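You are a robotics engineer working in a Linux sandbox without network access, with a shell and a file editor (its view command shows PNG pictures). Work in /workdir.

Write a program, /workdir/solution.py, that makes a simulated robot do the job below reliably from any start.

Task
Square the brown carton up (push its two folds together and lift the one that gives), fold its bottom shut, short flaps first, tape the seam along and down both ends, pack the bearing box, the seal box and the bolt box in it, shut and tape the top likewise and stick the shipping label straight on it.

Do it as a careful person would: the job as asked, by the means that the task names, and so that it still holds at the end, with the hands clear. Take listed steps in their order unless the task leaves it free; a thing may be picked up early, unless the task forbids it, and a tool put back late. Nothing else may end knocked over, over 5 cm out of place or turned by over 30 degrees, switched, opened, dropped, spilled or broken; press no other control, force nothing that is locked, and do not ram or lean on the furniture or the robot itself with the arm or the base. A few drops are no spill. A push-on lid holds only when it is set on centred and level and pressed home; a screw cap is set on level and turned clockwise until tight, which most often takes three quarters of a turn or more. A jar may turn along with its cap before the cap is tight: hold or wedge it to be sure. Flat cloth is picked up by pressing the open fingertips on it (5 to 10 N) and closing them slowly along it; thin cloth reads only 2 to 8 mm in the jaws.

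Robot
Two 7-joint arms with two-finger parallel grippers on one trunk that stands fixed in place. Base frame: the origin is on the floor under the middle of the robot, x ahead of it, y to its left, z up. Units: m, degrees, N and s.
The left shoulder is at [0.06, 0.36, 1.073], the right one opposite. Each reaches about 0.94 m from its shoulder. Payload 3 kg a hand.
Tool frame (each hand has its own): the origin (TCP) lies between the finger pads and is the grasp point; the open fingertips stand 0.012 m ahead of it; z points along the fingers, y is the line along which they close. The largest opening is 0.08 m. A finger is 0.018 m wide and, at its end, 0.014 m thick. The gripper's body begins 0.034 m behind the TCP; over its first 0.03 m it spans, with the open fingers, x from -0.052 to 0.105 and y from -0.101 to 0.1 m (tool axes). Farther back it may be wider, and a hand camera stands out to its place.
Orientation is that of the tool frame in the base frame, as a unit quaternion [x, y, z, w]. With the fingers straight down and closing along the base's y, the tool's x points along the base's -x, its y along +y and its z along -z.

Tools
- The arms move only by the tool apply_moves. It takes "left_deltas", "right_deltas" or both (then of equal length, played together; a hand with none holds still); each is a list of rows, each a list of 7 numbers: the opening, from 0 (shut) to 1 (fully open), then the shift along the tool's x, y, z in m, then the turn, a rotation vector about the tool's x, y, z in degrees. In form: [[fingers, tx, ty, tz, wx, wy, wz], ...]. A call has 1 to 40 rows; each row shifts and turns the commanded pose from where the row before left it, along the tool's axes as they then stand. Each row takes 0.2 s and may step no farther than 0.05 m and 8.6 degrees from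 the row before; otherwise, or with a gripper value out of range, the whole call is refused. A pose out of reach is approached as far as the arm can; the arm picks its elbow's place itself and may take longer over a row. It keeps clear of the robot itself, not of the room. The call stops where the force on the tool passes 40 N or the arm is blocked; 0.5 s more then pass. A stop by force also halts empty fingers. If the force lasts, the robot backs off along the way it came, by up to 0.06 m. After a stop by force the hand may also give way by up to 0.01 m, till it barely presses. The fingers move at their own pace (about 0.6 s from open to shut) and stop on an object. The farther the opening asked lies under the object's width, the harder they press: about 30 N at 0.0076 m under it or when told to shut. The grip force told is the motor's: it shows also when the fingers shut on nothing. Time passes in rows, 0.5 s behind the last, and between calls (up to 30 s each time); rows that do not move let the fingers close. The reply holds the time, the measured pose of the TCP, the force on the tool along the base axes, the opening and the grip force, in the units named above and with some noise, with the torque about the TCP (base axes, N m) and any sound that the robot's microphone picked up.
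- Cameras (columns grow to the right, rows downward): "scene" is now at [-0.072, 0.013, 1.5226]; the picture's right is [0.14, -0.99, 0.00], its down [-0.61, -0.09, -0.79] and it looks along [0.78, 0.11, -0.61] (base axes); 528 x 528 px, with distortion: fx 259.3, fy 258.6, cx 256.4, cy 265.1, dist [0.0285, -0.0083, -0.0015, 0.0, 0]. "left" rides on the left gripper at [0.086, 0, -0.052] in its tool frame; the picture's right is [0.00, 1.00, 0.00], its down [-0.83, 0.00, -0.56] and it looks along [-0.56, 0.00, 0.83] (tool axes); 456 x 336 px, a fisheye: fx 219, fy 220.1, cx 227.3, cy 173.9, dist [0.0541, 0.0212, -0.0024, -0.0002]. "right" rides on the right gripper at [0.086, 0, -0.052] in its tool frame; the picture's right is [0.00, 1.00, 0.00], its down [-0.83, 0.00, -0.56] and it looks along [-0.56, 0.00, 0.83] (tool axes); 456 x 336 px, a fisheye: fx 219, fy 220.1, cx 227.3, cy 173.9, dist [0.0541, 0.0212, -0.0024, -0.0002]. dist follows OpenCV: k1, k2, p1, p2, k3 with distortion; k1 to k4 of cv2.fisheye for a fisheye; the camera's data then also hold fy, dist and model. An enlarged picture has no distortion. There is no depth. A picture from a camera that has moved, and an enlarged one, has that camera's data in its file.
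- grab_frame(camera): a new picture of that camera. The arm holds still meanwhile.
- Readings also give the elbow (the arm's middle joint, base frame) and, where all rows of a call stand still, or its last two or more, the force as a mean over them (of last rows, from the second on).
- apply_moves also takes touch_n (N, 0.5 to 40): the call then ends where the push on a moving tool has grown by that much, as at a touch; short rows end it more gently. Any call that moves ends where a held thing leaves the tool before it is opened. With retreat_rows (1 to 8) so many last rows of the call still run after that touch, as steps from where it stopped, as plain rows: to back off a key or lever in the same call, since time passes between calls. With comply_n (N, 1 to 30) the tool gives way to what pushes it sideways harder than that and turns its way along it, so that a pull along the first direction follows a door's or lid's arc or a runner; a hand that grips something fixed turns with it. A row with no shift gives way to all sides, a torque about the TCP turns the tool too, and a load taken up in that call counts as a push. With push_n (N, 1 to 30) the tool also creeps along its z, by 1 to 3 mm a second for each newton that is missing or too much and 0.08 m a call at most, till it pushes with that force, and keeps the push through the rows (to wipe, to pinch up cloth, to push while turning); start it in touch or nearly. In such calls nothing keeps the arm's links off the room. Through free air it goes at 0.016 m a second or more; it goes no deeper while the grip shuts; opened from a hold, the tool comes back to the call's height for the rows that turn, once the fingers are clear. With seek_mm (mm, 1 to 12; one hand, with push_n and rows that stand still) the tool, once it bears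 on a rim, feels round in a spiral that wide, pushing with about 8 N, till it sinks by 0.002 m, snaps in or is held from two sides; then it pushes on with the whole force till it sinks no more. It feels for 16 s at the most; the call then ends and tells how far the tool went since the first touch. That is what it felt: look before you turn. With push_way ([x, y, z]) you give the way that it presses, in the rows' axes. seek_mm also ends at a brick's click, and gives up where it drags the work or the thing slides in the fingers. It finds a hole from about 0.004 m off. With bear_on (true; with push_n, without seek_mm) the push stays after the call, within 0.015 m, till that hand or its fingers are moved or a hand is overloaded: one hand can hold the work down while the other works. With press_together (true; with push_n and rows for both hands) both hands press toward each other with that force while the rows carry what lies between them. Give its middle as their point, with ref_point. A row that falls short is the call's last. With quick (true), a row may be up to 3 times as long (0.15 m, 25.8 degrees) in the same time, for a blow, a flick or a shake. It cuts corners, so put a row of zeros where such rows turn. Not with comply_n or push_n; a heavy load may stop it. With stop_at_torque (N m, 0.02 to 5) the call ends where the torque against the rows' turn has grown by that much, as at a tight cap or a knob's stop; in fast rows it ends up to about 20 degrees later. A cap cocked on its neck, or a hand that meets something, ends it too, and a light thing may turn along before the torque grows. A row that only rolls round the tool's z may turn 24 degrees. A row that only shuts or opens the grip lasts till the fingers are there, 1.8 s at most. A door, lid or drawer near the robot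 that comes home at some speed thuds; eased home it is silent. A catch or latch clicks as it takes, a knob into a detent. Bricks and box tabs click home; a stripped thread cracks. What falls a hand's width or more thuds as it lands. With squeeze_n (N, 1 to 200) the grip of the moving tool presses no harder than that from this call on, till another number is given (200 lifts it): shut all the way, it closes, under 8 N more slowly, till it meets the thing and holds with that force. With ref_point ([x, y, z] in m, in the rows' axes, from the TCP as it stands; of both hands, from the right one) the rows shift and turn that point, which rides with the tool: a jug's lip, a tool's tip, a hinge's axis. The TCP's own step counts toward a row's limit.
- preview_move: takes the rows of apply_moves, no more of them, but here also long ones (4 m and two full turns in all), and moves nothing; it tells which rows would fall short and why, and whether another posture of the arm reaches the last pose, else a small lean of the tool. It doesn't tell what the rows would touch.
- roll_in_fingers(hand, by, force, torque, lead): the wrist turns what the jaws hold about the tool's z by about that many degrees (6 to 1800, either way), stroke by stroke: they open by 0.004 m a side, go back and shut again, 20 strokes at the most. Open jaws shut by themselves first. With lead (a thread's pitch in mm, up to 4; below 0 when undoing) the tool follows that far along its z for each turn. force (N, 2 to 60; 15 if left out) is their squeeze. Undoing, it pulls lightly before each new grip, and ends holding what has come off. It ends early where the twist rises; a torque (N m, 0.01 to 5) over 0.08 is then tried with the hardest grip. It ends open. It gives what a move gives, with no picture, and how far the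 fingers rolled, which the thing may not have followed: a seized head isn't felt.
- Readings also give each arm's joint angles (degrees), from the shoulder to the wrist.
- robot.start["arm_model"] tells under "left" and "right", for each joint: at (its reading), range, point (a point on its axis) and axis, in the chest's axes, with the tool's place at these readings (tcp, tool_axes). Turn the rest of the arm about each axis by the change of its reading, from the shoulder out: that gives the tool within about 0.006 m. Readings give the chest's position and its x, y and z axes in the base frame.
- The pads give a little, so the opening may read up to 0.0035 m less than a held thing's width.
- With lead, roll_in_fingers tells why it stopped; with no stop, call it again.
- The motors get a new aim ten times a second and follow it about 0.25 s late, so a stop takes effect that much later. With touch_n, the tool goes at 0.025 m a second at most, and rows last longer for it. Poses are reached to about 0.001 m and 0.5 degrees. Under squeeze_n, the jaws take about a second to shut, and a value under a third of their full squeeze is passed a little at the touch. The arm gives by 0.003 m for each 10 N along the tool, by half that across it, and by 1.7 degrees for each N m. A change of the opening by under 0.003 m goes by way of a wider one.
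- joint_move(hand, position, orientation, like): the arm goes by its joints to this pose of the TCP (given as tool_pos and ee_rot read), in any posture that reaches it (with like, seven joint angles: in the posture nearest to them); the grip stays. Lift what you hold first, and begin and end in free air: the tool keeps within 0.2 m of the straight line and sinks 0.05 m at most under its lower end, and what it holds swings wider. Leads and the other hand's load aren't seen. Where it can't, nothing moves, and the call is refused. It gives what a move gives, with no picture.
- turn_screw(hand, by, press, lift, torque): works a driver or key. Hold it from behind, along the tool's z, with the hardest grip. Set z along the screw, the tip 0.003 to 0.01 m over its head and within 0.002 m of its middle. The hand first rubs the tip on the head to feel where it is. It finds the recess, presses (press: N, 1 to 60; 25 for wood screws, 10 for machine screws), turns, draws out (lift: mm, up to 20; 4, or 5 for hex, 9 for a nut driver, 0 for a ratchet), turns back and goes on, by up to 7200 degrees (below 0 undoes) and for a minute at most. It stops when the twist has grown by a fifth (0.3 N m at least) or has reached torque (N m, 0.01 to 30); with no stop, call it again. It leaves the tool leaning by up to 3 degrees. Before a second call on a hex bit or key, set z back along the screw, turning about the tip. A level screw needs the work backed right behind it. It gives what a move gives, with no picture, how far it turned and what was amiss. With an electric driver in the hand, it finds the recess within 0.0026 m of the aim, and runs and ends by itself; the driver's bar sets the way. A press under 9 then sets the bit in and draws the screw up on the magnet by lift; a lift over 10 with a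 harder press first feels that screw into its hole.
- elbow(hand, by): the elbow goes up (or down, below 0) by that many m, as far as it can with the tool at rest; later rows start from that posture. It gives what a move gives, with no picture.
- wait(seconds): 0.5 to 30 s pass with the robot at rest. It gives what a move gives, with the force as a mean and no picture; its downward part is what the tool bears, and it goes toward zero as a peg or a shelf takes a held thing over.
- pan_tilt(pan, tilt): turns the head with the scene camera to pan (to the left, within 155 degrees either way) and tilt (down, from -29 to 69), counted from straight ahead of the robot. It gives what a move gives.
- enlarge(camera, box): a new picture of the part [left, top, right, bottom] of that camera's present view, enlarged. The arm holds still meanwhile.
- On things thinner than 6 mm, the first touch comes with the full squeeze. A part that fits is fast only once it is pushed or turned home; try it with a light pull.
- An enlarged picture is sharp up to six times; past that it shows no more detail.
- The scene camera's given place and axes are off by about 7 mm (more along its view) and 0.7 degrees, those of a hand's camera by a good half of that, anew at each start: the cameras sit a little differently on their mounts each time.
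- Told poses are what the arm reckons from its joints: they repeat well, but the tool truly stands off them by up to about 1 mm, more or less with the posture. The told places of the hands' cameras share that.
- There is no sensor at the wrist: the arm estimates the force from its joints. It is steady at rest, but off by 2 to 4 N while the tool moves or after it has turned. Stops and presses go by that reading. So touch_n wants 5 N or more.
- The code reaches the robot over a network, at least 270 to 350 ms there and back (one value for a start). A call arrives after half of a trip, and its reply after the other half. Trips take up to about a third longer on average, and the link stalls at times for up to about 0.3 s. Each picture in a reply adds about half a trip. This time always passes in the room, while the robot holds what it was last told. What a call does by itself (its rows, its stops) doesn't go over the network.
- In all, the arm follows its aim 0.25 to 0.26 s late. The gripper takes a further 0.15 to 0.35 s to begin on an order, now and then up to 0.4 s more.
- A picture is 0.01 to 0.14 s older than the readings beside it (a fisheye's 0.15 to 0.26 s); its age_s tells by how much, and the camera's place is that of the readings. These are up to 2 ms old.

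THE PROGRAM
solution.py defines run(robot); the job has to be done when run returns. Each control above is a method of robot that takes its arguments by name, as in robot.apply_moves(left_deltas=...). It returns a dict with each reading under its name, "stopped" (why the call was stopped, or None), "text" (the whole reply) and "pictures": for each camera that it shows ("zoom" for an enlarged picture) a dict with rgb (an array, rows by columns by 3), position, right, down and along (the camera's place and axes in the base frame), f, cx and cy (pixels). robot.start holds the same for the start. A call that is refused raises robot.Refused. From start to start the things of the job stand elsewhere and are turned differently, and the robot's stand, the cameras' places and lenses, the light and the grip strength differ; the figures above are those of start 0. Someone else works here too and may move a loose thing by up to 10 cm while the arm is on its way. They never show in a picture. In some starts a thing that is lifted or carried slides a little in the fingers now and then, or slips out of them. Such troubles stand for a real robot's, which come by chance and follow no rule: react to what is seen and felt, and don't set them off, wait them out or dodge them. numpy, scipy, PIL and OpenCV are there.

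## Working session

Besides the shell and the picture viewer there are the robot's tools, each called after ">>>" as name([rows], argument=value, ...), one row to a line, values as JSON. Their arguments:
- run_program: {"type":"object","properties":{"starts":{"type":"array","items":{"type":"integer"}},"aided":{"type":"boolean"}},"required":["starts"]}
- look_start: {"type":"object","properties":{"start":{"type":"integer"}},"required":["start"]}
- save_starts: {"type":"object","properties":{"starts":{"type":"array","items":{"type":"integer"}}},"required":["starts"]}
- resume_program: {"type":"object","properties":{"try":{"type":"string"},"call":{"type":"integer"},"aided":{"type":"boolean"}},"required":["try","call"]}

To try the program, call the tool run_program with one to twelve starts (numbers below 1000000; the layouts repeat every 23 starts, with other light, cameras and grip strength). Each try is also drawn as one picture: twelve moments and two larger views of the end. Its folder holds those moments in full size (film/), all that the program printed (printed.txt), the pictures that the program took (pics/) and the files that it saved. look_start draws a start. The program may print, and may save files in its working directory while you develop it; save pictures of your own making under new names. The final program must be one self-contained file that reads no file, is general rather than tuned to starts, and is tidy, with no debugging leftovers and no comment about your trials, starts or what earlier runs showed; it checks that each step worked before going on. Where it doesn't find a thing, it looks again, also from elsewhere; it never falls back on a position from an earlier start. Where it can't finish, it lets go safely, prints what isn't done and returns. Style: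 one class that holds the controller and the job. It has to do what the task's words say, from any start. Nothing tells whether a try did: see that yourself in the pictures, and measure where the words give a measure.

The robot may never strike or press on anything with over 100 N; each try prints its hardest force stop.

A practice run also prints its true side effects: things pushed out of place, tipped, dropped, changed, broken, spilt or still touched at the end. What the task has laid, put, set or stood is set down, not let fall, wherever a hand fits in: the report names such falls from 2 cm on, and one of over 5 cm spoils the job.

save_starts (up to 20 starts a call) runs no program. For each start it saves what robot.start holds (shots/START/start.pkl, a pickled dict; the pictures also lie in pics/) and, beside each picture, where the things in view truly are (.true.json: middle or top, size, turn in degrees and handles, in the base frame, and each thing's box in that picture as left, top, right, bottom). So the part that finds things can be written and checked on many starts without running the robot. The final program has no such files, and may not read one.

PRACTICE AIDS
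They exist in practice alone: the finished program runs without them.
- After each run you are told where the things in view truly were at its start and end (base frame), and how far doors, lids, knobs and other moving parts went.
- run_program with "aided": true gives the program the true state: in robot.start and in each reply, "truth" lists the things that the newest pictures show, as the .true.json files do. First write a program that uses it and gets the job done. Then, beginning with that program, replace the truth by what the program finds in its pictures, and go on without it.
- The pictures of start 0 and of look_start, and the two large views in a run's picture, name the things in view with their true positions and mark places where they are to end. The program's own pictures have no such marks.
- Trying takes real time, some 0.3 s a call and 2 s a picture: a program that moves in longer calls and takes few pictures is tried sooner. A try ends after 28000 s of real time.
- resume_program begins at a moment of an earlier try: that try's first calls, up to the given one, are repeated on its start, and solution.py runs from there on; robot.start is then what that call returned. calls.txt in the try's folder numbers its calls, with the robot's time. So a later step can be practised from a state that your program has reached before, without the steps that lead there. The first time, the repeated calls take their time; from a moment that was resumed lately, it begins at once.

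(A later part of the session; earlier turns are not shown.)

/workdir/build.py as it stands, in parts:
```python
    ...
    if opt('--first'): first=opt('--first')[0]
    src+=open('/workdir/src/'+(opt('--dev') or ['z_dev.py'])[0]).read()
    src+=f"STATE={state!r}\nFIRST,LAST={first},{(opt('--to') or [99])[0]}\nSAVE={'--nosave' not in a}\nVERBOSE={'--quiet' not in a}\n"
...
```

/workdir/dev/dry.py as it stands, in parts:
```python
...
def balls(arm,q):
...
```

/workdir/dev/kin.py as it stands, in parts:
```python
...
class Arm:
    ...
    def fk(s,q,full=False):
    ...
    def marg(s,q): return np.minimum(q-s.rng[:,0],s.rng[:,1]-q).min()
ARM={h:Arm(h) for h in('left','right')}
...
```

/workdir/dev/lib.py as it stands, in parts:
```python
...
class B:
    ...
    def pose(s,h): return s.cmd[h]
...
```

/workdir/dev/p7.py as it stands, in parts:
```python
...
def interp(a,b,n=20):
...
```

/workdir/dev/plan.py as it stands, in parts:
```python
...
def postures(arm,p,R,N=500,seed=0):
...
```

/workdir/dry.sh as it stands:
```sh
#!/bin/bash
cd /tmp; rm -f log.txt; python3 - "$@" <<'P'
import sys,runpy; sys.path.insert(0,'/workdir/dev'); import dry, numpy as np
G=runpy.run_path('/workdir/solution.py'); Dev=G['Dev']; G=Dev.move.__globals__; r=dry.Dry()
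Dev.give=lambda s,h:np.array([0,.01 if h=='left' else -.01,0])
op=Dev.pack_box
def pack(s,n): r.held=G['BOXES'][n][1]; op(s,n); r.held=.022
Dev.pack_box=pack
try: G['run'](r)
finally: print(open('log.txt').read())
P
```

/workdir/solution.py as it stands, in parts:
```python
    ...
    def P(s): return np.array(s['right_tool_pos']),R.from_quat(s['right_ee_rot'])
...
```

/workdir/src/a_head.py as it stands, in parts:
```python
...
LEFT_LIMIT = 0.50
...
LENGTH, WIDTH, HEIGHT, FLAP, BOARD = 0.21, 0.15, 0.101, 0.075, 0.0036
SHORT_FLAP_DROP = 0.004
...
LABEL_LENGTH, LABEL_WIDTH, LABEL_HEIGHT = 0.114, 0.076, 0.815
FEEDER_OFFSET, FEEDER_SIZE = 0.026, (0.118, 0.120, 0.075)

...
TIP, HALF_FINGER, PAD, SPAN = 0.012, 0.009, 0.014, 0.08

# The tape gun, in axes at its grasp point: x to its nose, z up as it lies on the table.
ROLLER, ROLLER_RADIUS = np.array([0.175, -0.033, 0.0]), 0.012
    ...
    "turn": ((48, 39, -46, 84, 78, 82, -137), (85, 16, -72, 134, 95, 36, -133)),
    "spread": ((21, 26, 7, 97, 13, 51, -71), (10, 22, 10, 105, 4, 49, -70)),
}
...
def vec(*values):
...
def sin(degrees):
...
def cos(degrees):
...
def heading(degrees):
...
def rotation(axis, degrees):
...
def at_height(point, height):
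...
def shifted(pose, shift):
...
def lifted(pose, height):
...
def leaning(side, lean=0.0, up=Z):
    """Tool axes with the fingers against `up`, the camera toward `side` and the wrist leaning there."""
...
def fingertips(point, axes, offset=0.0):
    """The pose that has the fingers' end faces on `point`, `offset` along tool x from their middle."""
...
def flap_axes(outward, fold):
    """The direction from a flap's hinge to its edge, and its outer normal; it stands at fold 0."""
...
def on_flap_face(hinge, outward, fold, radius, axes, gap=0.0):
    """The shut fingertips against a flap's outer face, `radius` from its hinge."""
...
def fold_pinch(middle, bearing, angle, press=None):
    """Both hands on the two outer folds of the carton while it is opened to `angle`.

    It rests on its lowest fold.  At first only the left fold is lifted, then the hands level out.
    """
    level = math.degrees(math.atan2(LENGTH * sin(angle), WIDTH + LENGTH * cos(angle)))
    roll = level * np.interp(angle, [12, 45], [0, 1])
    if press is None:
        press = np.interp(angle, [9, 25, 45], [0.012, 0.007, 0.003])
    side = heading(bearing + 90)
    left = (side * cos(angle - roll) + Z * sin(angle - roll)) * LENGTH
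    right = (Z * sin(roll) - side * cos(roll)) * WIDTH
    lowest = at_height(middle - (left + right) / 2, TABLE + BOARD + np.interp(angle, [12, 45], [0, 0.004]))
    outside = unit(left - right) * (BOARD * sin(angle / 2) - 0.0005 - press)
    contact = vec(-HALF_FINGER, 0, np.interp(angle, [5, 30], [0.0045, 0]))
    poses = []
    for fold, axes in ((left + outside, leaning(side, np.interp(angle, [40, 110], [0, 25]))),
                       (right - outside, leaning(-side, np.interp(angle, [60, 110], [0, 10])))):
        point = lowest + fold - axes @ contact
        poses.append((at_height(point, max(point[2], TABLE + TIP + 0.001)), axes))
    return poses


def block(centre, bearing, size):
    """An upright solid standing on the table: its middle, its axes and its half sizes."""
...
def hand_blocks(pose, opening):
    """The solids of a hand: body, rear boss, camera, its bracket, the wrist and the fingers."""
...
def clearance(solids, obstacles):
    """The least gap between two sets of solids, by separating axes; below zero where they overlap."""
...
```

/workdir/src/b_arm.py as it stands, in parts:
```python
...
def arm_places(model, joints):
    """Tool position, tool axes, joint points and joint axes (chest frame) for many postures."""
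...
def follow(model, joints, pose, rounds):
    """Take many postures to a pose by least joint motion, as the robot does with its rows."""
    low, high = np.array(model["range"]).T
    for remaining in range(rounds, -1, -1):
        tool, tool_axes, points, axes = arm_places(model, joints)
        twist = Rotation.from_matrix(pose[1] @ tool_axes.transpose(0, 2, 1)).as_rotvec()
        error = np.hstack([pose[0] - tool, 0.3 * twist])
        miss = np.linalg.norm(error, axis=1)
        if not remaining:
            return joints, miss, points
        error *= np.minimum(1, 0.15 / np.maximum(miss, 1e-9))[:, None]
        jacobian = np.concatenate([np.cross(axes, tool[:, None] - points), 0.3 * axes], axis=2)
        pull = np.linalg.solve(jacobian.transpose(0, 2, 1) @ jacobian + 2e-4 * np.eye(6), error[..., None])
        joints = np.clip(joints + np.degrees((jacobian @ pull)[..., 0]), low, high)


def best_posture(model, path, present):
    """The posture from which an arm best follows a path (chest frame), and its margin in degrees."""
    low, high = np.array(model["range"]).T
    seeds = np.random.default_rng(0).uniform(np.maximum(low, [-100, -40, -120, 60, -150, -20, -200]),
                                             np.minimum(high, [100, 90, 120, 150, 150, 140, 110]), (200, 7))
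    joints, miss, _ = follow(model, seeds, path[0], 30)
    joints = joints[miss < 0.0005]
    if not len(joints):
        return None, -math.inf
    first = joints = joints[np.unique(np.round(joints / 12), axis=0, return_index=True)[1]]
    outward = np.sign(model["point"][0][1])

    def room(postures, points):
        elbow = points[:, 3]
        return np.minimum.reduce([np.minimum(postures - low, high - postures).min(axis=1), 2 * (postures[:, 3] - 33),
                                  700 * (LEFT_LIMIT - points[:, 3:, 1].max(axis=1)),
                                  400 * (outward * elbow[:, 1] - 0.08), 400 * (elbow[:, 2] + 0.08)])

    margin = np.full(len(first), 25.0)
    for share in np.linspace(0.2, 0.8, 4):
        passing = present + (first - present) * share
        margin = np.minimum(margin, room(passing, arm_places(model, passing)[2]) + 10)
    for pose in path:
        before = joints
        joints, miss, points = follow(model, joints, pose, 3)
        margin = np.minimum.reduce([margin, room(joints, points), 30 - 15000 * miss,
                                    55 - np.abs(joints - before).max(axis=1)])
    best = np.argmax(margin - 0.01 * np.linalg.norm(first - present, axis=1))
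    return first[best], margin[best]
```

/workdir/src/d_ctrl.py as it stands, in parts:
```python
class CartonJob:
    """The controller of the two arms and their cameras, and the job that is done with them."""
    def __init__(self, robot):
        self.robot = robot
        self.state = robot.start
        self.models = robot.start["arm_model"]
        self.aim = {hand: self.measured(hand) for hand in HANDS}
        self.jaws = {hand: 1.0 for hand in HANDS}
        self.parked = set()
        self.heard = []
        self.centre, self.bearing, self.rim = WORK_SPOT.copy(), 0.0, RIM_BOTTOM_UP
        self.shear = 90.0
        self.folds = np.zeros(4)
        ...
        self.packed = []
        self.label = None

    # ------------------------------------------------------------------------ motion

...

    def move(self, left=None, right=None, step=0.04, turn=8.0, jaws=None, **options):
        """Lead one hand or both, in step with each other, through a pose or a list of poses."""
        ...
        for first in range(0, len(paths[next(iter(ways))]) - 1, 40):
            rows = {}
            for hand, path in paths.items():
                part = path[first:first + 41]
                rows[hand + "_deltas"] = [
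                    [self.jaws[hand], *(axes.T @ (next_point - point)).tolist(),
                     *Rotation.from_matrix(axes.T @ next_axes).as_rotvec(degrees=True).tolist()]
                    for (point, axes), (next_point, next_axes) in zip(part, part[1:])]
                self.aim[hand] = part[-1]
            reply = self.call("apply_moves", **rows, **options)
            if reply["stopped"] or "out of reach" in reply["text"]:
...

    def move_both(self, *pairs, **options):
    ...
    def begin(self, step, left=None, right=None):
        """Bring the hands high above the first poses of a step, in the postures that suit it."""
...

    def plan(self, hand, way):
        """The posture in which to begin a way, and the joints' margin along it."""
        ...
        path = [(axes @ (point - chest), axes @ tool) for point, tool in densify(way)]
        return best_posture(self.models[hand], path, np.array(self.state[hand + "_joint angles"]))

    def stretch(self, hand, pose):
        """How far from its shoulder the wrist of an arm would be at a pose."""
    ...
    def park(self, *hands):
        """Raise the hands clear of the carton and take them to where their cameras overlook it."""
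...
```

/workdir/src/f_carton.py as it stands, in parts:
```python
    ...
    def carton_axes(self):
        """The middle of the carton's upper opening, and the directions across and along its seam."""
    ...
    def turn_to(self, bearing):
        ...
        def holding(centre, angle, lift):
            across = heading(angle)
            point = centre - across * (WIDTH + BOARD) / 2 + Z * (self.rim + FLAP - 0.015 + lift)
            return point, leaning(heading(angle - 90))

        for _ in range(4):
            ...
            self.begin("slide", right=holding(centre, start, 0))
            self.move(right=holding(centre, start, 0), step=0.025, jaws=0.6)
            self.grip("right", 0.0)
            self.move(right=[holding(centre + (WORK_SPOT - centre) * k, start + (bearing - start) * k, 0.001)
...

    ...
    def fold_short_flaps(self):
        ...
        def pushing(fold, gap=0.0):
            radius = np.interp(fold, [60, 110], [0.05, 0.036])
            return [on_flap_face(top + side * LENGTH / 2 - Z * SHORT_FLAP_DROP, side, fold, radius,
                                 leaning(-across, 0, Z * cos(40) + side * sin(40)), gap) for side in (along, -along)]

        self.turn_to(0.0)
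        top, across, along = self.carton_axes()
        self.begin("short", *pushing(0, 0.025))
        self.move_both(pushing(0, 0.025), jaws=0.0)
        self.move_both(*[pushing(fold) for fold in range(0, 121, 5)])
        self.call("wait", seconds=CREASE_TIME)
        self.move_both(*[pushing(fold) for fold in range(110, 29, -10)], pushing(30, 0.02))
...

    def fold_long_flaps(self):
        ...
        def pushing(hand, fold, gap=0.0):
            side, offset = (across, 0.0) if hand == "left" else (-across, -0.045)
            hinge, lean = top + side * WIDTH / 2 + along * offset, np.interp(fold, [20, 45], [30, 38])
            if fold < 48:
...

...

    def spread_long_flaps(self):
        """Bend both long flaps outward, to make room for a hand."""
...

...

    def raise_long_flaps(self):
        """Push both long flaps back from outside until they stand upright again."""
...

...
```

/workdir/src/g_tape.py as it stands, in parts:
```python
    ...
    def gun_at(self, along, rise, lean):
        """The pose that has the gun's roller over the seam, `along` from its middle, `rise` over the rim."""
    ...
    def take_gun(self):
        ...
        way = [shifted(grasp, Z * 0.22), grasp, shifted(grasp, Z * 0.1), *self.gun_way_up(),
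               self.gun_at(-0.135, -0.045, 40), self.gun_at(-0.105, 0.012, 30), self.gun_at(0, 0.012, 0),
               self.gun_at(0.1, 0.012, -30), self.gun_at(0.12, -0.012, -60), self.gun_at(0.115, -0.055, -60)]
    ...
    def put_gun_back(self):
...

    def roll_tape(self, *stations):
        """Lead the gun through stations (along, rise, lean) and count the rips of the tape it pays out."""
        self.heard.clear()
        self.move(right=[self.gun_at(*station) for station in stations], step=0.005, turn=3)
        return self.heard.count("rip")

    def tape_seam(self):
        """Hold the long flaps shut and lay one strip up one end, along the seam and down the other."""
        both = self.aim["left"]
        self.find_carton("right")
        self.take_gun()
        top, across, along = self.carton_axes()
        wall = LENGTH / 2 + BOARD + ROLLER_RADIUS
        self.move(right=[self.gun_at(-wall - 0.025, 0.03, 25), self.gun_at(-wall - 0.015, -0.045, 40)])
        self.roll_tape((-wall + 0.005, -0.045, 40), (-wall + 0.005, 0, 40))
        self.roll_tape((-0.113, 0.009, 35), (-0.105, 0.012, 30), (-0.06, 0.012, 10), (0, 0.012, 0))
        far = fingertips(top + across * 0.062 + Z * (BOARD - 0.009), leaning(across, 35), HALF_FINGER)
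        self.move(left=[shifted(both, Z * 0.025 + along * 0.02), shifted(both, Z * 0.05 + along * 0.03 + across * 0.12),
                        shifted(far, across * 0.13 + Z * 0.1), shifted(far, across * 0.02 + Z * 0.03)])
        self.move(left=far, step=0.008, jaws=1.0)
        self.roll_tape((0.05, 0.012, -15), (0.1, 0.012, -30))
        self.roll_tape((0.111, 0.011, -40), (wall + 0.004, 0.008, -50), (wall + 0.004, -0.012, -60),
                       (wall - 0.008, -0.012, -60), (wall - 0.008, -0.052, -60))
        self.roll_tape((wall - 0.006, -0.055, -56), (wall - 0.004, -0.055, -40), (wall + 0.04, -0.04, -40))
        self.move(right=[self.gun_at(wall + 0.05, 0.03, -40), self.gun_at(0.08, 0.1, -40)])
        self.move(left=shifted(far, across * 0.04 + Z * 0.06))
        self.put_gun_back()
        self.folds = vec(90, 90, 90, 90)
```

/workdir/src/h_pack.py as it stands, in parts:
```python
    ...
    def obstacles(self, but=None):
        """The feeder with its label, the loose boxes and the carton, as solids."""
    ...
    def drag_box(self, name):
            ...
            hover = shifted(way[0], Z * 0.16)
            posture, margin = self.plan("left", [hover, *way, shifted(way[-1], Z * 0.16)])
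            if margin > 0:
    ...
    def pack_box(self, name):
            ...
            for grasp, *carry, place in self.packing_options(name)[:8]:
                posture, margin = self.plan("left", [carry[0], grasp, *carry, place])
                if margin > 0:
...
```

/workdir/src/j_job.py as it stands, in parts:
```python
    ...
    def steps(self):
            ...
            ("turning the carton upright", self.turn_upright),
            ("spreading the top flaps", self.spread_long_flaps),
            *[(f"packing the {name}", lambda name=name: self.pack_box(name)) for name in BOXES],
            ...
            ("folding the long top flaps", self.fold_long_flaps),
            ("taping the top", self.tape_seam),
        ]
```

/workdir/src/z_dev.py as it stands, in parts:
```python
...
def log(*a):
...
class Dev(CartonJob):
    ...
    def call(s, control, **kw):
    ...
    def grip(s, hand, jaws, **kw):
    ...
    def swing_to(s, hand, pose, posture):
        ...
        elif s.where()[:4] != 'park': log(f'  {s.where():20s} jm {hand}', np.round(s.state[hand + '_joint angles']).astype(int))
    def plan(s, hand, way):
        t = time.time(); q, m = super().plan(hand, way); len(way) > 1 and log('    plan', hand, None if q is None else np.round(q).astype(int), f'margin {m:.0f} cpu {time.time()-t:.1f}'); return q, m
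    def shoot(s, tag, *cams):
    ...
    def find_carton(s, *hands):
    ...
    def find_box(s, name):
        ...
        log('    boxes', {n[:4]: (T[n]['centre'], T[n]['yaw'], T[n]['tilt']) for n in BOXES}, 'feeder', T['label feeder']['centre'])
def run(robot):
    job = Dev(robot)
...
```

```bash
cd /workdir; python3 - <<'E'
import re
def sub(f,a,b,n=1):
    t=open('src/'+f).read(); assert t.count(a)>=1,(f,a); open('src/'+f,'w').write(t.replace(a,b) if n==0 else t.replace(a,b,n))
# error diffusion
sub('d_ctrl.py','''            rows = {}
            for hand, path in paths.items():
                part = path[first:first + 41]
                rows[hand + "_deltas"] = [
                    [self.jaws[hand], *(axes.T @ (next_point - point)).tolist(),
                     *Rotation.from_matrix(axes.T @ next_axes).as_rotvec(degrees=True).tolist()]
                    for (point, axes), (next_point, next_axes) in zip(part, part[1:])]
                self.aim[hand] = part[-1]
''','''            rows = {hand + "_deltas": [self.row_to(hand, pose) for pose in path[first + 1:first + 41]]
                    for hand, path in paths.items()}
''')
sub('d_ctrl.py','''    def move(self, left=None''','''    def row_to(self, hand, pose):
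        """The row that takes a hand's aim to a pose, rounded as the robot rounds it so that no error adds up."""
        point, axes = self.aim[hand]
        shift = np.round(axes.T @ (pose[0] - point), 4)
        turn = np.round(Rotation.from_matrix(axes.T @ pose[1]).as_rotvec(degrees=True), 1)
        self.aim[hand] = point + axes @ shift, axes @ Rotation.from_rotvec(turn, degrees=True).as_matrix()
        return [self.jaws[hand], *shift.tolist(), *turn.tolist()]

    def move(self, left=None''')
# forearm clearance
sub('d_ctrl.py','''    def plan(self, hand, way):''','''    def plan(self, hand, way, obstacles=()):''')
sub('d_ctrl.py','''        return best_posture(self.models[hand], path, np.array(self.state[hand + "_joint angles"]))''',
'''        solids = [(axes @ (middle - chest), axes @ sides, half) for middle, sides, half in obstacles]
        return best_posture(self.models[hand], path, np.array(self.state[hand + "_joint angles"]), solids)''')
sub('b_arm.py','return joints, miss, points\n','return joints, miss\n')
sub('b_arm.py','def best_posture(model, path, present):','def best_posture(model, path, present, solids):')
sub('b_arm.py','joints, miss, _ = follow(model, seeds','joints, miss = follow(model, seeds')
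sub('b_arm.py','''    def room(postures, points):
        elbow = points[:, 3]
        return np.minimum.reduce([np.minimum(postures - low, high - postures).min(axis=1), 2 * (postures[:, 3] - 33),
                                  700 * (LEFT_LIMIT - points[:, 3:, 1].max(axis=1)),
                                  400 * (outward * elbow[:, 1] - 0.08), 400 * (elbow[:, 2] + 0.08)])
''','''    def room(postures):
        _, _, points, axes = arm_places(model, postures)
        elbow = points[:, 3]
        forearm = [points[:, 5] + axes[:, 4] * back - axes[:, 5] * aside for back, aside in FOREARM_BALLS]
        gaps = [np.linalg.norm(np.maximum(np.abs((ball - middle) @ sides) - half, 0), axis=1) - FOREARM_RADIUS
                for ball in forearm for middle, sides, half in solids]
        return np.minimum.reduce([np.minimum(postures - low, high - postures).min(axis=1), 2 * (postures[:, 3] - 33),
                                  700 * (LEFT_LIMIT - points[:, 3:, 1].max(axis=1)), *[1000 * gap for gap in gaps],
                                  400 * (outward * elbow[:, 1] - 0.08), 400 * (elbow[:, 2] + 0.08)])
''')
sub('b_arm.py','''        passing = present + (first - present) * share
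        margin = np.minimum(margin, room(passing, arm_places(model, passing)[2]) + 10)''','''        margin = np.minimum(margin, room(present + (first - present) * share) + 10)''')
sub('b_arm.py','''        joints, miss, points = follow(model, joints, pose, 3)
        margin = np.minimum.reduce([margin, room(joints, points), 30 - 15000 * miss,
                                    55 - np.abs(joints - before).max(axis=1)])''','''        joints, miss = follow(model, joints, pose, 3)
        margin = np.minimum.reduce([margin, room(joints), 30 - 15000 * miss, 55 - np.abs(joints - before).max(axis=1)])''')
sub('a_head.py','''# The tape gun, in axes''','''# The forearm as balls: how far each lies back from the wrist's joint, and aside along that joint's axis.
FOREARM_BALLS, FOREARM_RADIUS = ((0, 0), (0, 0.045), (0, 0.09), (0.07, 0.07), (0.14, 0.05), (0.2, 0)), 0.056

# The tape gun, in axes''')
sub('a_head.py','''FEEDER_OFFSET, FEEDER_SIZE''','''STRIP, PINCH_DEPTH, LABEL_OFFSET = LABEL_LENGTH / 3, 0.015, 0.035
FEEDER_OFFSET, FEEDER_SIZE''')
sub('h_pack.py','self.plan("left", [carry[0], grasp, *carry, place])','self.plan("left", [carry[0], grasp, *carry, place], self.obstacles())')
sub('h_pack.py','self.plan("left", [hover, *way, shifted(way[-1], Z * 0.16)])','self.plan("left", [hover, *way, shifted(way[-1], Z * 0.16)], self.obstacles())')
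sub('z_dev.py','''def plan(s, hand, way):
        t = time.time(); q, m = super().plan(hand, way);''','''def plan(s, hand, way, *a):
        t = time.time(); q, m = super().plan(hand, way, *a);''')
# carton
sub('f_carton.py','''            across = heading(angle)
            point = centre - across * (WIDTH + BOARD) / 2 + Z * (self.rim + FLAP - 0.015 + lift)
            return point, leaning(heading(angle - 90))
''','''            edge, normal = flap_axes(-heading(angle), self.folds[0])
            hinge = centre - heading(angle) * WIDTH / 2 + Z * (self.rim + lift)
            return hinge + edge * (FLAP - 0.015) + normal * BOARD / 2, leaning(heading(angle - 90), 0, edge)
''')
sub('f_carton.py','''            self.move(right=holding(centre, start, 0), step=0.025, jaws=0.6)
''','''            grasp = holding(centre, start, 0)
            self.move(right=[shifted(grasp, -grasp[1][:, 2] * 0.05), grasp], step=0.025, jaws=0.6)
''')
sub('f_carton.py','''            return [on_flap_face(top + side * LENGTH / 2 - Z * SHORT_FLAP_DROP, side, fold, radius,
                                 leaning(-across, 0, Z * cos(40) + side * sin(40)), gap) for side in (along, -along)]
''','''            poses = []
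            for side in (along, -along):
                up, outward = flap_axes(side, -40)
                poses.append(on_flap_face(top + side * LENGTH / 2 - Z * SHORT_FLAP_DROP, side, fold, radius,
                                          leaning(outward * sin(25) - across * cos(25), 0, up), gap))
            return poses
''')
sub('f_carton.py','np.interp(fold, [20, 45], [30, 38])','np.interp(fold, [-25, 0, 20, 45], [47, 30, 30, 38])')
# tape
t=open('src/g_tape.py').read(); i=t.index('    def roll_tape')
t=t[:i]+'''    def roll_tape(self, *stations):
        """Lead the gun slowly through stations (along, rise, lean) and count the rips of the tape it pays out."""
        self.heard.clear()
        self.move(right=[self.gun_at(*station) for station in stations], step=0.002, turn=2)
        return self.heard.count("rip")

    def press_tape_on(self, station, inward):
        """Press the roller on bit by bit until the tape takes; gives the shift that keeps it pressed."""
        for depth in np.arange(-0.005, 0.0125, 0.0015):
            if self.roll_tape(vec(*station) + vec(*inward, 0) * depth):
                return vec(*inward, 0) * (depth + 0.002)
        raise RuntimeError("the tape does not take")

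    def tape_seam(self):
        """Hold the long flaps shut and lay one strip up one end, along the seam and down the other.

        The roller is eased off at both corners, where it would catch on the flaps' edges.
        """
        both = self.aim["left"]
        self.find_carton("right")
        self.take_gun()
        top, across, along = self.carton_axes()
        wall, lid = LENGTH / 2 + BOARD + ROLLER_RADIUS, BOARD + ROLLER_RADIUS
        self.move(right=[self.gun_at(-wall - 0.025, 0.03, 25), self.gun_at(-wall - 0.015, -0.04, 40)])
        shift = self.press_tape_on((-wall, -0.04, 40), (1, 0))
        rips = self.roll_tape(shift + (-wall, -0.04, 40), shift + (-wall, -0.004, 40))
        self.move(right=[self.gun_at(*shift + (-wall - 0.009, -0.002, 40)), self.gun_at(-wall - 0.003, lid, 20),
                         self.gun_at(-0.108, lid + 0.007, 0), self.gun_at(-0.098, lid + 0.007, -10)], step=0.005, turn=4)
        shift = self.press_tape_on((-0.098, lid, -10), (0, -1))
        rips += self.roll_tape(shift + (-0.098, lid, -10), shift + (-0.05, lid, -10), shift + (0, lid, 0))
        far = fingertips(top + across * 0.062 + Z * (BOARD - 0.009), leaning(across, 35), HALF_FINGER)
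        self.move(left=[shifted(both, Z * 0.025 + along * 0.02), shifted(both, Z * 0.05 + along * 0.03 + across * 0.12),
                        shifted(far, across * 0.13 + Z * 0.1), shifted(far, across * 0.02 + Z * 0.03)])
        self.move(left=far, step=0.008, jaws=1.0)
        rips += self.roll_tape(shift + (0.02, lid, -15), shift + (0.098, lid, -30))
        self.move(right=[self.gun_at(*shift + (0.104, lid + 0.009, -35)), self.gun_at(wall + 0.006, lid, -50),
                         self.gun_at(wall + 0.008, -0.003, -60)], step=0.005, turn=4)
        shift = self.press_tape_on((wall, -0.003, -60), (-1, 0))
        rips += self.roll_tape(shift + (wall, -0.003, -60), shift + (wall, -0.044, -60))
        for lean in range(-48, -29, 4):
            self.roll_tape(shift + (wall, -0.046, lean))
            if "snap" in self.heard:
                break
        self.move(right=[self.gun_at(wall + 0.04, -0.04, -40), self.gun_at(wall + 0.05, 0.03, -40),
                         self.gun_at(0.08, 0.1, -40)], step=0.02)
        self.move(left=shifted(far, across * 0.04 + Z * 0.06))
        self.put_gun_back()
        self.folds = vec(90, 90, 90, 90)
        print("rips", rips)
'''
t=t.replace('self.gun_at(-0.105, 0.012, 30), self.gun_at(0, 0.012, 0)','self.gun_at(-0.098, 0.012, -10), self.gun_at(0, 0.012, 0)')
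open('src/g_tape.py','w').write(t)
open('src/i_label.py','w').write('''
    # ------------------------------------------------------------------------ label

    def label_at(self, far_end, bearing, slope, bend=45):
        """The pose that holds the label by its first strip, bent up by `bend`, the others rising at `slope`."""
        ahead = heading(bearing)
        fold = far_end + (Z * sin(slope) - ahead * cos(slope)) * 2 * STRIP
        pinch = fold + (Z * sin(bend) - ahead * cos(bend)) * (STRIP - PINCH_DEPTH)
        label_axes = rotation(Z, bearing) @ rotation(Y, 45)
        hold_point, hold_axes = self.label_hold
        axes = label_axes @ hold_axes.T
        return pinch - axes @ hold_point, axes

    def label_spot(self):
        """Where the label's far end belongs on the carton, and the label's bearing there."""
        top, across, along = self.carton_axes()
        return top + across * LABEL_OFFSET - along * LABEL_LENGTH / 2 + Z * BOARD, self.bearing - 90

    def take_label(self):
        """Lift the label's overhanging end on one finger, pinch it and peel the label off its feeder."""
        self.find_label()
        centre, bearing = self.label
        end, (goal, goal_bearing) = centre + heading(bearing) * LABEL_LENGTH / 2, self.label_spot()
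        options = []
        for side in (Y, -Y):
            self.label_hold = (Z * TIP, leaning(side, 0, -X).T)
            before = shifted(self.label_at(end, bearing, 0, 0), -heading(bearing) * 0.04)
            way = [shifted(before, Z * 0.15), before, self.label_at(end, bearing, 0, 0),
                   self.label_at(end, bearing, 45), self.label_at(at_height(end, self.rim + 0.06), bearing, 45),
                   self.label_at(goal + Z * 0.05, goal_bearing, 50), self.label_at(goal, goal_bearing, 0)]
            options.append((*self.plan("left", way, self.obstacles()), self.label_hold, way))
        posture, _, self.label_hold, way = max(options, key=lambda option: option[1])
        self.swing_to("left", way[0], posture)
        self.move(left=way[1], jaws=0.3, step=0.025)
        self.move(left=way[2], step=0.01)
        self.move(left=[self.label_at(end, bearing, 0, bend) for bend in (15, 30, 45)], step=0.003)
        self.grip("left", 0.0)
        self.move(left=[self.label_at(end, bearing, slope) for slope in range(5, 46, 5)], step=0.004)
        self.move(left=way[4:6], step=0.015, turn=4)

    def stick_label(self):
        """Lay the label down from its far end, let go of it while the other hand holds it, and press it on."""
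        def pressing(distance, height):
            return fingertips(goal + heading(bearing) * distance + Z * height, leaning(heading(bearing), 25), HALF_FINGER)

        self.find_carton()
        self.take_label()
        self.find_label_in_hand()
        goal, bearing = self.label_spot()
        self.move(left=self.label_at(goal + Z * 0.008, bearing, 52), step=0.01)
        self.move(left=[self.label_at(goal, bearing, slope) for slope in np.linspace(52, 0, 14)], step=0.003)
        self.peek("laid")
        self.move(right=[pressing(0.0, 0.1), pressing(-STRIP / 2, 0.03)], jaws=0.5)
        self.move(right=[pressing(-STRIP / 2, -0.004), pressing(-STRIP / 2, 0.008), pressing(-1.2 * STRIP, 0.008),
                         pressing(-1.2 * STRIP, -0.004)], step=0.003)
        held = self.aim["left"]
        self.grip("left", 0.08)
        self.peek("opened")
        self.move(left=shifted(held, -held[1][:, 2] * 0.025), step=0.003)
        self.peek("off")
        self.move(left=shifted(held, Z * 0.15 - heading(bearing) * 0.1))
        self.park("left")
        for strips in (1.7, 2.3, 2.8):
            self.move(right=[shifted(self.aim["right"], Z * 0.012), pressing(-strips * STRIP, 0.008),
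                             pressing(-strips * STRIP, -0.004)], step=0.003)
        self.move(right=shifted(self.aim["right"], Z * 0.02), step=0.005)
        self.find_carton()
        self.peek("end")
''')
sub('j_job.py','''            ("taping the top", self.tape_seam),
''','''            ("taping the top", self.tape_seam),
            ("sticking the label on", self.stick_label),
''')
sub('d_ctrl.py','''        self.label = None
''','''        self.label = None
        self.label_hold = None
''')
sub('z_dev.py','''def run(robot):''','''    def find_label(s):
        s.find_box(None)
    def find_label_in_hand(s):
        s.shoot('label', 'right'); s.peek('hang')
    def peek(s, tag):
        if s.dry: return
        from_ = s.call('grab_frame', camera='scene')['pictures']['scene']; d = s.carton_axes()[0] + Z * 0.03 - from_['position']
        u, v = from_['cx'] + from_['f'] * (d @ from_['right']) / (d @ from_['along']), from_['cy'] + from_['f'] * (d @ from_['down']) / (d @ from_['along'])
        z = s.call('enlarge', camera='scene', box=[int(u - 50), int(v - 50), int(u + 50), int(v + 50)])['pictures']['zoom']
        cv2.imwrite(f'peek_{s.state["t"]:06.1f}_{tag}.png', z['rgb'][..., ::-1]); L = s.truth['shipping label']; log('    PEEK', tag, L['centre'], L['yaw'], L['tilt'], L['foot_top_z'], 'spot', s.label_spot())
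def run(robot):''')
E
./build.py --nosave && ./dry.sh | cut -c1-200 | tail -70
```

```text
== 0 bringing the carton to the work spot t=0
== 1 opening the carton t=1.5
== 2 squaring its corners t=38.000000000000014
== 3 standing it bottom up t=50.50000000000009
== 4 folding the short bottom flaps t=64.30000000000021
== 5 folding the long bottom flaps t=90.40000000000038
      HANDS fold_long_flap:579 12
      HANDS fold_long_flap:581 20
      HANDS fold_long_flap:585 21
      HANDS fold_long_flap:587 14
fold_long_flap:587   marg L56(j6) R56(j6) q4 117/114 q6 23/23 ely 0.29 gap 3 err 0 | [18,23,18,117,-26,23,31] [0,26,21,114,52,23,-93] hh 14
      HANDS fold_long_flap:588 19
fold_long_flap:588   marg L56(j6) R57(j4) q4 117/115 q6 23/25 ely 0.27 gap 7 err 0 | [18,23,18,117,-26,23,31] [-4,17,19,117,50,32,-91] hh 49
== 6 taping the bottom t=137.40000000000043
    plan right [-31  29  34  97 -18  60  -1] margin 15 cpu 0.2
tape_seam:689        marg L56(j6) R17(j7) q4 117/59 q6 23/35 ely 0.27 gap 169 err 0 | [18,23,18,117,-26,23,31] [-23,74,54,59,55,44,102] hh inf
press_tape_on:675    marg L56(j6) R18(j7) q4 117/59 q6 23/43 ely 0.27 gap 198 err 0 | [18,23,18,117,-26,23,31] [-25,73,56,63,56,43,100] hh inf
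press_tape_on:675    marg L56(j6) R20(j7) q4 117/63 q6 23/43 ely 0.27 gap 198 err 0 | [18,23,18,117,-26,23,31] [-25,72,56,63,56,43,99] hh inf
press_tape_on:675    marg L56(j6) R20(j7) q4 117/64 q6 23/42 ely 0.27 gap 198 err 0 | [18,23,18,117,-26,23,31] [-26,72,56,64,57,42,99] hh inf
FAILED the tape does not take {'left': array([ 18,  23,  18, 117, -26,  23,  31]), 'right': array([-28,  71,  57,  69,  58,  41,  97])}
```

```bash
cd /workdir; sed -i 's/^op=Dev.pack_box/def pto(s,st,inw): s.roll_tape(np.array(st)+np.array([*inw,0])*0.005); return np.array([*inw,0])*0.005\nDev.press_tape_on=pto\nop=Dev.pack_box/' dry.sh; ./dry.sh | cut -c1-180 | sed -n '/== 6/,$p' | grep -v HANDS.fold_long | tail -70
```

```text
== 6 taping the bottom t=137.40000000000043
    plan right [-31  29  34  97 -18  60  -1] margin 15 cpu 0.2
tape_seam:689        marg L56(j6) R17(j7) q4 117/59 q6 23/35 ely 0.27 gap 169 err 0 | [18,23,18,117,-26,23,31] [-23,74,54,59,55,44,102] hh inf
pto:4                marg L56(j6) R18(j7) q4 117/59 q6 23/41 ely 0.27 gap 198 err 0 | [18,23,18,117,-26,23,31] [-27,71,57,67,58,41,98] hh inf
tape_seam:691        marg L56(j6) R19(j7) q4 117/67 q6 23/41 ely 0.27 gap 198 err 0 | [18,23,18,117,-26,23,31] [-27,68,57,68,58,41,100] hh inf
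tape_seam:692        marg L56(j6) R17(j7) q4 117/65 q6 23/20 ely 0.27 gap 84 err 0 | [18,23,18,117,-26,23,31] [-48,59,83,104,70,20,37] hh inf
      HANDS tape_seam:695 17
      HANDS tape_seam:697 20
tape_seam:701        marg L47(j2) R13(j5) q4 83/134 q6 57/25 ely 0.35 gap 139 err 0 | [-11,52,46,83,0,57,-92] [-53,25,94,147,151,49,-67] hh inf
pto:4                marg L47(j2) R14(j5) q4 83/146 q6 57/48 ely 0.35 gap 162 err 0 | [-11,52,46,83,0,57,-92] [-53,25,92,146,149,48,-66] hh inf
tape_seam:704        marg L47(j2) R15(j5) q4 83/146 q6 57/48 ely 0.35 gap 160 err 0 | [-11,52,46,83,0,57,-92] [-41,27,78,146,147,53,-69] hh inf
tape_seam:706        marg L47(j2) R17(j5) q4 83/144 q6 57/47 ely 0.35 gap 144 err 0 | [-11,52,46,83,0,57,-92] [-48,31,84,144,143,47,-56] hh inf
tape_seam:709        marg L47(j2) R11(j5) q4 83/130 q6 57/18 ely 0.35 gap 134 err 0 | [-11,52,46,83,0,57,-92] [-65,43,108,130,139,18,-42] hh inf
== 7 turning the carton upright t=263.3999999999951
== 8 spreading the top flaps t=301.29999999999336
== 9 packing the bearing box t=313.6999999999928
    plan left [-55  40  74 111 -65  81 -49] margin -6 cpu 0.2
    plan left [-54  42  76 110 -66  82 -48] margin -6 cpu 0.2
    plan left [-44  45  62  90 -32  95  21] margin -6 cpu 0.2
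    plan left [ -71   26   71  129  -56   24 -142] margin -7 cpu 0.2
    plan left [-45  50  67  87 -37  98  23] margin -6 cpu 0.2
    plan left [ -72   23   71  131  -53   22 -143] margin -8 cpu 0.2
    plan left [-53  24  53 115   9  53  79] margin -6 cpu 0.3
    plan left [-53  24  53 114   9  54  79] margin -7 cpu 0.3
    plan left [ -23   20   25  115  -11   47 -172] margin 25 cpu 0.1
    plan left [ -54   39   63  111  -62   35 -140] margin -7 cpu 0.2
    plan left [ -56   39   64  113  -62   34 -140] margin -8 cpu 0.2
FAILED there is no way to reach the bearing box {'left': array([ 6, 26,  2, 81,  1, 85,  8]), 'right': array([ -3, -15,  -1, 133,   8,  59, -68])}
```

```bash
cd /workdir; cat > sub.py <<'E'
def sub(f,a,b,n=1):
    t=open('/workdir/src/'+f).read(); assert t.count(a)>=1,(f,a); open('/workdir/src/'+f,'w').write(t.replace(a,b) if n==0 else t.replace(a,b,n))
def between(f,a,b,new):
    """replace from a up to (not including) b; b=None: to the end"""
    t=open('/workdir/src/'+f).read(); i=t.index(a); j=len(t) if b is None else t.index(b,i+1); open('/workdir/src/'+f,'w').write(t[:i]+new+t[j:])
E
python3 - <<'E'
from sub import *
between('f_carton.py','    def spread_long_flaps','    def raise_long_flaps','''    def spread_flaps(self):
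        """Bend the flaps outward, pair by pair, to make room for a hand."""
        def inside(fold, lift=0.0):
            return [fingertips(top + side * reach + flap_axes(side, fold)[0] * 0.055 + Z * lift,
                               leaning(side, 15), HALF_FINGER) for side in (outward, -outward)]

        for step, turn, reach, pair in (("spread", 0, WIDTH / 2, slice(0, 2)), ("ends", 90, LENGTH / 2, slice(2, 4))):
            self.find_carton()
            top, outward = self.carton_axes()[0], heading(self.bearing + turn)
            self.begin(step, *inside(12))
            self.move_both(inside(12), jaws=0.8)
            self.move_both(*[inside(fold) for fold in np.linspace(12, -80, 16)], step=0.01)
            self.move_both(inside(-50), inside(-20, 0.02), step=0.015)
            self.folds[pair] = -40

''')
sub('j_job.py','self.spread_long_flaps','self.spread_flaps')
sub('a_head.py','''    "spread":''','''    "ends": ((20, 0, 15, 125, 0, 70, 20), (-20, 40, 10, 70, 0, 80, -160)),
    "spread":''')
sub('f_carton.py','''        self.begin("short", *pushing(0, 0.025))
        self.move_both(pushing(0, 0.025), jaws=0.0)
        self.move_both(*[pushing(fold) for fold in range(0, 121, 5)])
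''','''        start = min(*self.folds[2:], 0)
        self.begin("short", *pushing(start, 0.025))
        self.move_both([shifted(pose, Z * 0.06 + side * 0.03) for pose, side in zip(pushing(start, 0.025), (along, -along))],
                       pushing(start, 0.025), jaws=0.0)
        self.move_both(*[pushing(fold) for fold in np.arange(120, start, -5)[::-1]])
''')
E
./build.py --nosave;  ./dry.sh | cut -c1-180 | sed -n '/== 7/,$p' | grep -v HANDS.fold_long | grep -v -E "^(tape_seam|pto)" | tail -70
```

```text
== 7 turning the carton upright t=263.3999999999951
== 8 spreading the top flaps t=301.29999999999336
spread_flaps:608     marg L58(j4) R12(j4) q4 106/18 q6 44/98 ely 0.29 gap 1 err 27 | [26,17,16,106,-20,48,53] [15,52,16,45,-6,98,-154] hh 152
spread_flaps:609     marg L59(j7) R10(j4) q4 107/16 q6 35/92 ely 0.26 gap -5 err 14 | [28,27,13,110,-27,35,60] [18,66,12,36,-5,92,-156] hh 151
spread_flaps:610     marg L49(j7) R11(j4) q4 110/17 q6 28/83 ely 0.24 gap -3 err 92 | [33,25,11,120,-33,28,70] [28,68,-14,32,19,85,-166] hh inf
spread_flaps:611     marg L50(j7) R26(j4) q4 115/32 q6 29/86 ely 0.25 gap 13 err 82 | [29,22,14,115,-26,35,62] [19,67,7,32,-1,93,-157] hh inf
== 9 packing the bearing box t=325.4999999999923
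park:398             marg L59(j7) R26(j4) q4 112/32 q6 38/94 ely 0.27 gap 11 err 33 | [27,14,17,112,-20,45,56] [15,61,18,32,-10,98,-155] hh inf
    plan left [-49  31  65 111 -56  73 -52] margin 16 cpu 0.2
pack_box:827         marg L51(j2) R41(j4) q4 111/133 q6 65/59 ely 0.48 gap 521 err 0 | [-38,48,49,111,-73,65,-40] [-3,-15,-1,133,8,59,-68] hh inf
pack_box:828         marg L47(j2) R41(j4) q4 109/133 q6 63/59 ely 0.48 gap 537 err 0 | [-35,52,46,109,-77,63,-37] [-3,-15,-1,133,8,59,-68] hh inf
pack_box:829         marg L47(j2) R41(j4) q4 109/133 q6 63/59 ely 0.48 gap 545 err 0 | [-35,52,46,109,-77,63,-37] [-3,-15,-1,133,8,59,-68] hh inf
pack_box:831         marg L48(j2) R41(j4) q4 109/133 q6 64/59 ely 0.48 gap 540 err 0 | [-37,50,48,110,-75,64,-38] [-3,-15,-1,133,8,59,-68] hh inf
pack_box:832         marg L37(j2) R41(j4) q4 47/133 q6 66/59 ely 0.47 gap 154 err 0 | [18,62,51,47,-60,105,-38] [-3,-15,-1,133,8,59,-68] hh inf
pack_box:836         marg L23(j2) R41(j4) q4 47/133 q6 90/59 ely 0.21 gap 150 err 0 | [18,62,51,47,-60,105,-38] [-3,-15,-1,133,8,59,-68] hh inf
== 10 packing the seal box t=350.29999999999126
park:398             marg L36(j4) R41(j4) q4 42/133 q6 109/59 ely 0.19 gap 163 err 0 | [21,62,51,42,-60,109,-41] [-3,-15,-1,133,8,59,-68] hh inf
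    plan left [ 11  20   7 106 -31  65 -59] margin 25 cpu 0.2
== 11 packing the bolt box t=372.8999999999903
park:398             marg L38(j4) R41(j4) q4 44/133 q6 101/59 ely 0.17 gap 162 err 0 | [35,54,12,44,-29,101,-48] [-3,-15,-1,133,8,59,-68] hh inf
    plan left [  -5   63   33   55  -40   40 -164] margin 17 cpu 0.1
drag_box:804         marg L19(j2) R41(j4) q4 45/133 q6 32/59 ely 0.34 gap 516 err 0 | [-1,80,29,45,-42,32,-165] [-3,-15,-1,133,8,59,-68] hh inf
drag_box:805         marg L17(j2) R41(j4) q4 42/133 q6 32/59 ely 0.33 gap 510 err 0 | [-3,70,33,57,-36,61,-167] [-3,-15,-1,133,8,59,-68] hh inf
    plan left [ -4  73  73  41 -80 101 -60] margin 7 cpu 0.2
pack_box:827         marg L14(j2) R41(j4) q4 45/133 q6 88/59 ely 0.33 gap 433 err 0 | [-7,85,69,46,-84,88,-54] [-3,-15,-1,133,8,59,-68] hh inf
pack_box:828         marg L10(j2) R41(j4) q4 43/133 q6 85/59 ely 0.32 gap 448 err 0 | [-4,89,67,43,-85,85,-55] [-3,-15,-1,133,8,59,-68] hh inf
pack_box:829         marg L10(j2) R41(j4) q4 43/133 q6 85/59 ely 0.31 gap 456 err 0 | [-4,89,67,43,-85,85,-55] [-3,-15,-1,133,8,59,-68] hh inf
pack_box:831         marg L11(j2) R41(j4) q4 44/133 q6 86/59 ely 0.32 gap 451 err 0 | [-6,87,68,45,-85,86,-55] [-3,-15,-1,133,8,59,-68] hh inf
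pack_box:832         marg L16(j2) R41(j4) q4 41/133 q6 89/59 ely 0.33 gap 186 err 0 | [4,70,78,58,-75,104,-31] [-3,-15,-1,133,8,59,-68] hh inf
pack_box:833         marg L19(j2) R41(j4) q4 59/133 q6 93/59 ely 0.27 gap 180 err 0 | [3,80,72,63,-80,93,-27] [-3,-15,-1,133,8,59,-68] hh inf
pack_box:834         marg L18(j2) R41(j4) q4 62/133 q6 92/59 ely 0.27 gap 198 err 0 | [3,81,71,62,-81,92,-27] [-3,-15,-1,133,8,59,-68] hh inf
pack_box:835         marg L18(j2) R41(j4) q4 62/133 q6 92/59 ely 0.27 gap 202 err 0 | [3,81,71,62,-81,92,-27] [-3,-15,-1,133,8,59,-68] hh inf
pack_box:836         marg L19(j2) R41(j4) q4 58/133 q6 93/59 ely 0.27 gap 180 err 0 | [4,70,78,58,-75,104,-31] [-3,-15,-1,133,8,59,-68] hh inf
== 12 raising the top flaps t=406.49999999998886
== 13 folding the short top flaps t=415.1999999999885
== 14 folding the long top flaps t=454.3999999999873
fold_long_flap:590   marg L47(j6) R50(j6) q4 117/112 q6 14/17 ely 0.26 gap 3 err 0 | [31,31,4,117,-21,14,29] [-2,35,25,112,56,17,-102] hh 14
fold_long_flap:591   marg L47(j6) R51(j6) q4 117/113 q6 14/18 ely 0.23 gap 7 err 0 | [31,31,4,117,-21,14,29] [-6,25,23,117,54,25,-100] hh 49
== 15 taping the top t=501.39999999998514
    plan right [-24  27  26  97 -13  59  -4] margin 19 cpu 0.2
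      HANDS tape_seam:699 17
      HANDS tape_seam:701 20
== 16 sticking the label on t=627.4000000000045
    plan left [-21  23  16 114 -99   0   1] margin 24 cpu 0.2
    plan left [ 57  33 -52 115 102  11  13] margin 11 cpu 0.2
take_label:874       marg L24(j5) R48(j4) q4 105/126 q6 1/57 ely 0.46 gap 450 err 0 | [-29,43,29,105,-140,13,32] [4,-8,9,126,8,57,-51] hh inf
take_label:875       marg L25(j5) R48(j4) q4 96/126 q6 9/57 ely 0.46 gap 473 err 0 | [-24,47,24,96,-132,9,24] [4,-8,9,126,8,57,-51] hh inf
stick_label:893      marg L42(j5) R34(j4) q4 106/40 q6 14/57 ely 0.31 gap 7 err 0 | [3,38,27,106,-122,14,21] [12,57,18,57,4,84,-133] hh 9
      HANDS stick_label:894 -5
stick_label:894      marg L42(j5) R39(j2) q4 106/57 q6 14/76 ely 0.31 gap -11 err 0 | [3,38,27,106,-122,14,21] [12,55,18,67,4,76,-132] hh 4
stick_label:897      marg L42(j5) R44(j2) q4 106/67 q6 14/76 ely 0.31 gap -3 err 0 | [3,38,27,106,-122,14,21] [12,55,18,67,4,76,-132] hh 4
      HANDS stick_label:899 10
stick_label:899      marg L42(j5) R44(j2) q4 107/67 q6 13/76 ely 0.31 gap 0 err 0 | [2,33,28,111,-122,13,22] [12,55,18,67,4,76,-132] hh 29
== 17 end t=691.8000000000142
```

```bash
cd /workdir; cat > /tmp/t.py <<'E'
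import sys,runpy,itertools; sys.path.insert(0,'/workdir/dev'); import dry, numpy as np
from kin import ARM
G=runpy.run_path('/workdir/solution.py'); Dev=G['Dev']; G=Dev.move.__globals__; globals().update(G)
r=dry.Dry(); s=CartonJob(r); s.rim=RIM_UPRIGHT; s.bearing=90
def cands(hand,pose):
    m=s.models[hand]; low,high=np.array(m['range']).T
    seeds=np.random.default_rng(0).uniform(np.maximum(low,[-100,-40,-120,60,-150,-20,-200]),np.minimum(high,[100,90,120,150,150,140,110]),(300,7))
    j,miss=follow(m,seeds,(pose[0]-vec(0,0,1.073),pose[1]),40); j=j[miss<.0005]; return j[np.unique(np.round(j/14),axis=0,return_index=True)[1]]
def track(h,q,way):
    B=[];M=99
    for p,R in way:
        q,e=dry.step(ARM[h],q,p,R); P=ARM[h].fk(q,True)[2]; B.append(dry.balls(ARM[h],q)); M=min(M,ARM[h].marg(q),2*(q[3]-33),30-15000*e,700*(.5-P[3][1]),400*(P[3][2]-.99),400*(abs(P[3][1])-.1))
    return M,np.array(B)
top=s.carton_axes()[0]
for leans in((15,-10),(15,-15),(25,-15),(25,-5),(30,-10)):
    def inside(fold): return [fingertips(top+side*LENGTH/2+flap_axes(side,fold)[0]*.055,leaning(side,l),HALF_FINGER) for side,l in zip((-X,X),leans)]
    ways=[[lifted(inside(12)[i],s.rim+z) for z in(.19,.15,.11,.08)]+[inside(f)[i] for f in np.linspace(12,-80,8)] for i in(0,1)]
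    C=[[(q,*track(h,q,w)) for q in cands(h,w[0])] for h,w in zip(HANDS,ways)]; C=[[c for c in k if c[1]>12] for k in C]
    best=max(((min(a[1],b[1],1000*(np.linalg.norm(a[2][:,:,None,:3]-b[2][:,None,:,:3],axis=3)-a[2][:,:,None,3]-b[2][:,None,:,3]).min())-.01*np.abs(a[0][[0,2,4]]).sum()-.01*np.abs(b[0][[0,2,4]]).sum(),a[1],b[1],a[0].round(),b[0].round()) for a in C[0] for b in C[1]),key=lambda t:t[0],default=None)
    print(leans,len(C[0]),len(C[1]),best)
s.bearing=65; goal,b=s.label_spot()
for side in(Y,-Y):
  s.label_hold=(Z*TIP,leaning(side,0,-X).T); L=hand_blocks(s.label_at(goal,b,0),0.01); out=[]
  for az,lean,cam in itertools.product(range(-120,-10,15),(15,25,35,45),(0,90,180,270)):
    up=Z*cos(lean)+heading(az)*sin(lean); o=heading(az)*cos(lean)-Z*sin(lean); ax=leaning(o*cos(cam)+np.cross(up,o)*sin(cam),0,up)
    p=fingertips(goal-heading(b)*0.03+Z*.004,ax); H=hand_blocks(p,0.0)
    out.append((round(1000*min(clearance(L,H),clearance([x for x in H[:5]],[block(s.centre,65,(.157,.217,.107))]))),az,lean,cam,round(s.stretch('right',p),3)))
  print(side,sorted([o for o in out if o[4]<.70],reverse=True)[:10])
E
python3 /tmp/t.py
```

```text
(15, -10) 37 38 (np.float64(19.828798536032252), np.float64(29.87941477224786), np.float64(21.997852591621324), array([ 39.,  16.,   2., 106., -14.,  47.,  50.]), array([ -20.,   60.,   76.,   76.,  -65.,   79., -128.]))
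(15, -15) 37 33 (np.float64(17.160090501312407), np.float64(29.87941477224786), np.float64(23.489267765338568), array([ 39.,  16.,   2., 106., -14.,  47.,  50.]), array([ -23.,   58.,   76.,   81.,  -69.,   74., -125.]))
(25, -15) 29 33 (np.float64(27.697543775245077), np.float64(29.87919508660459), np.float64(29.790039301220904), array([ 34.,  14.,   8., 112., -30.,  39.,  63.]), array([ -19.,   48.,   63.,   82.,  -55.,   66., -129.]))
(25, -5) 29 29 (np.float64(28.122675259235947), np.float64(29.87919508660459), np.float64(29.734949516631808), array([ 34.,  14.,   8., 112., -30.,  39.,  63.]), array([  -6.,   45.,   47.,   71.,  -36.,   73., -140.]))
(30, -10) 25 38 (np.float64(27.785750243176246), np.float64(29.892859793743206), np.float64(29.741218803429625), array([ 63.,  14., -22., 115., -28.,  33.,  64.]), array([  -6.,   40.,   43.,   78.,  -34.,   64., -139.]))
[0. 1. 0.] [(17, -30, 25, 0, 0.685), (14, -45, 35, 0, 0.68), (14, -45, 25, 0, 0.663), (12, -60, 25, 0, 0.639), (10, -75, 25, 0, 0.615), (6, -30, 15, 0, 0.661), (5, -15, 15, 0, 0.672), (5, -45, 45, 0, 0.697), (5, -90, 25, 0, 0.593), (4, -45, 15, 0, 0.647)]
[-0. -1. -0.] [(17, -30, 25, 0, 0.685), (14, -45, 35, 0, 0.68), (14, -45, 25, 0, 0.663), (12, -60, 25, 0, 0.639), (10, -75, 25, 0, 0.615), (8, -105, 45, 180, 0.549), (8, -105, 35, 180, 0.559), (6, -30, 15, 0, 0.661), (6, -90, 25, 0, 0.593), (5, -15, 15, 0, 0.672)]
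```

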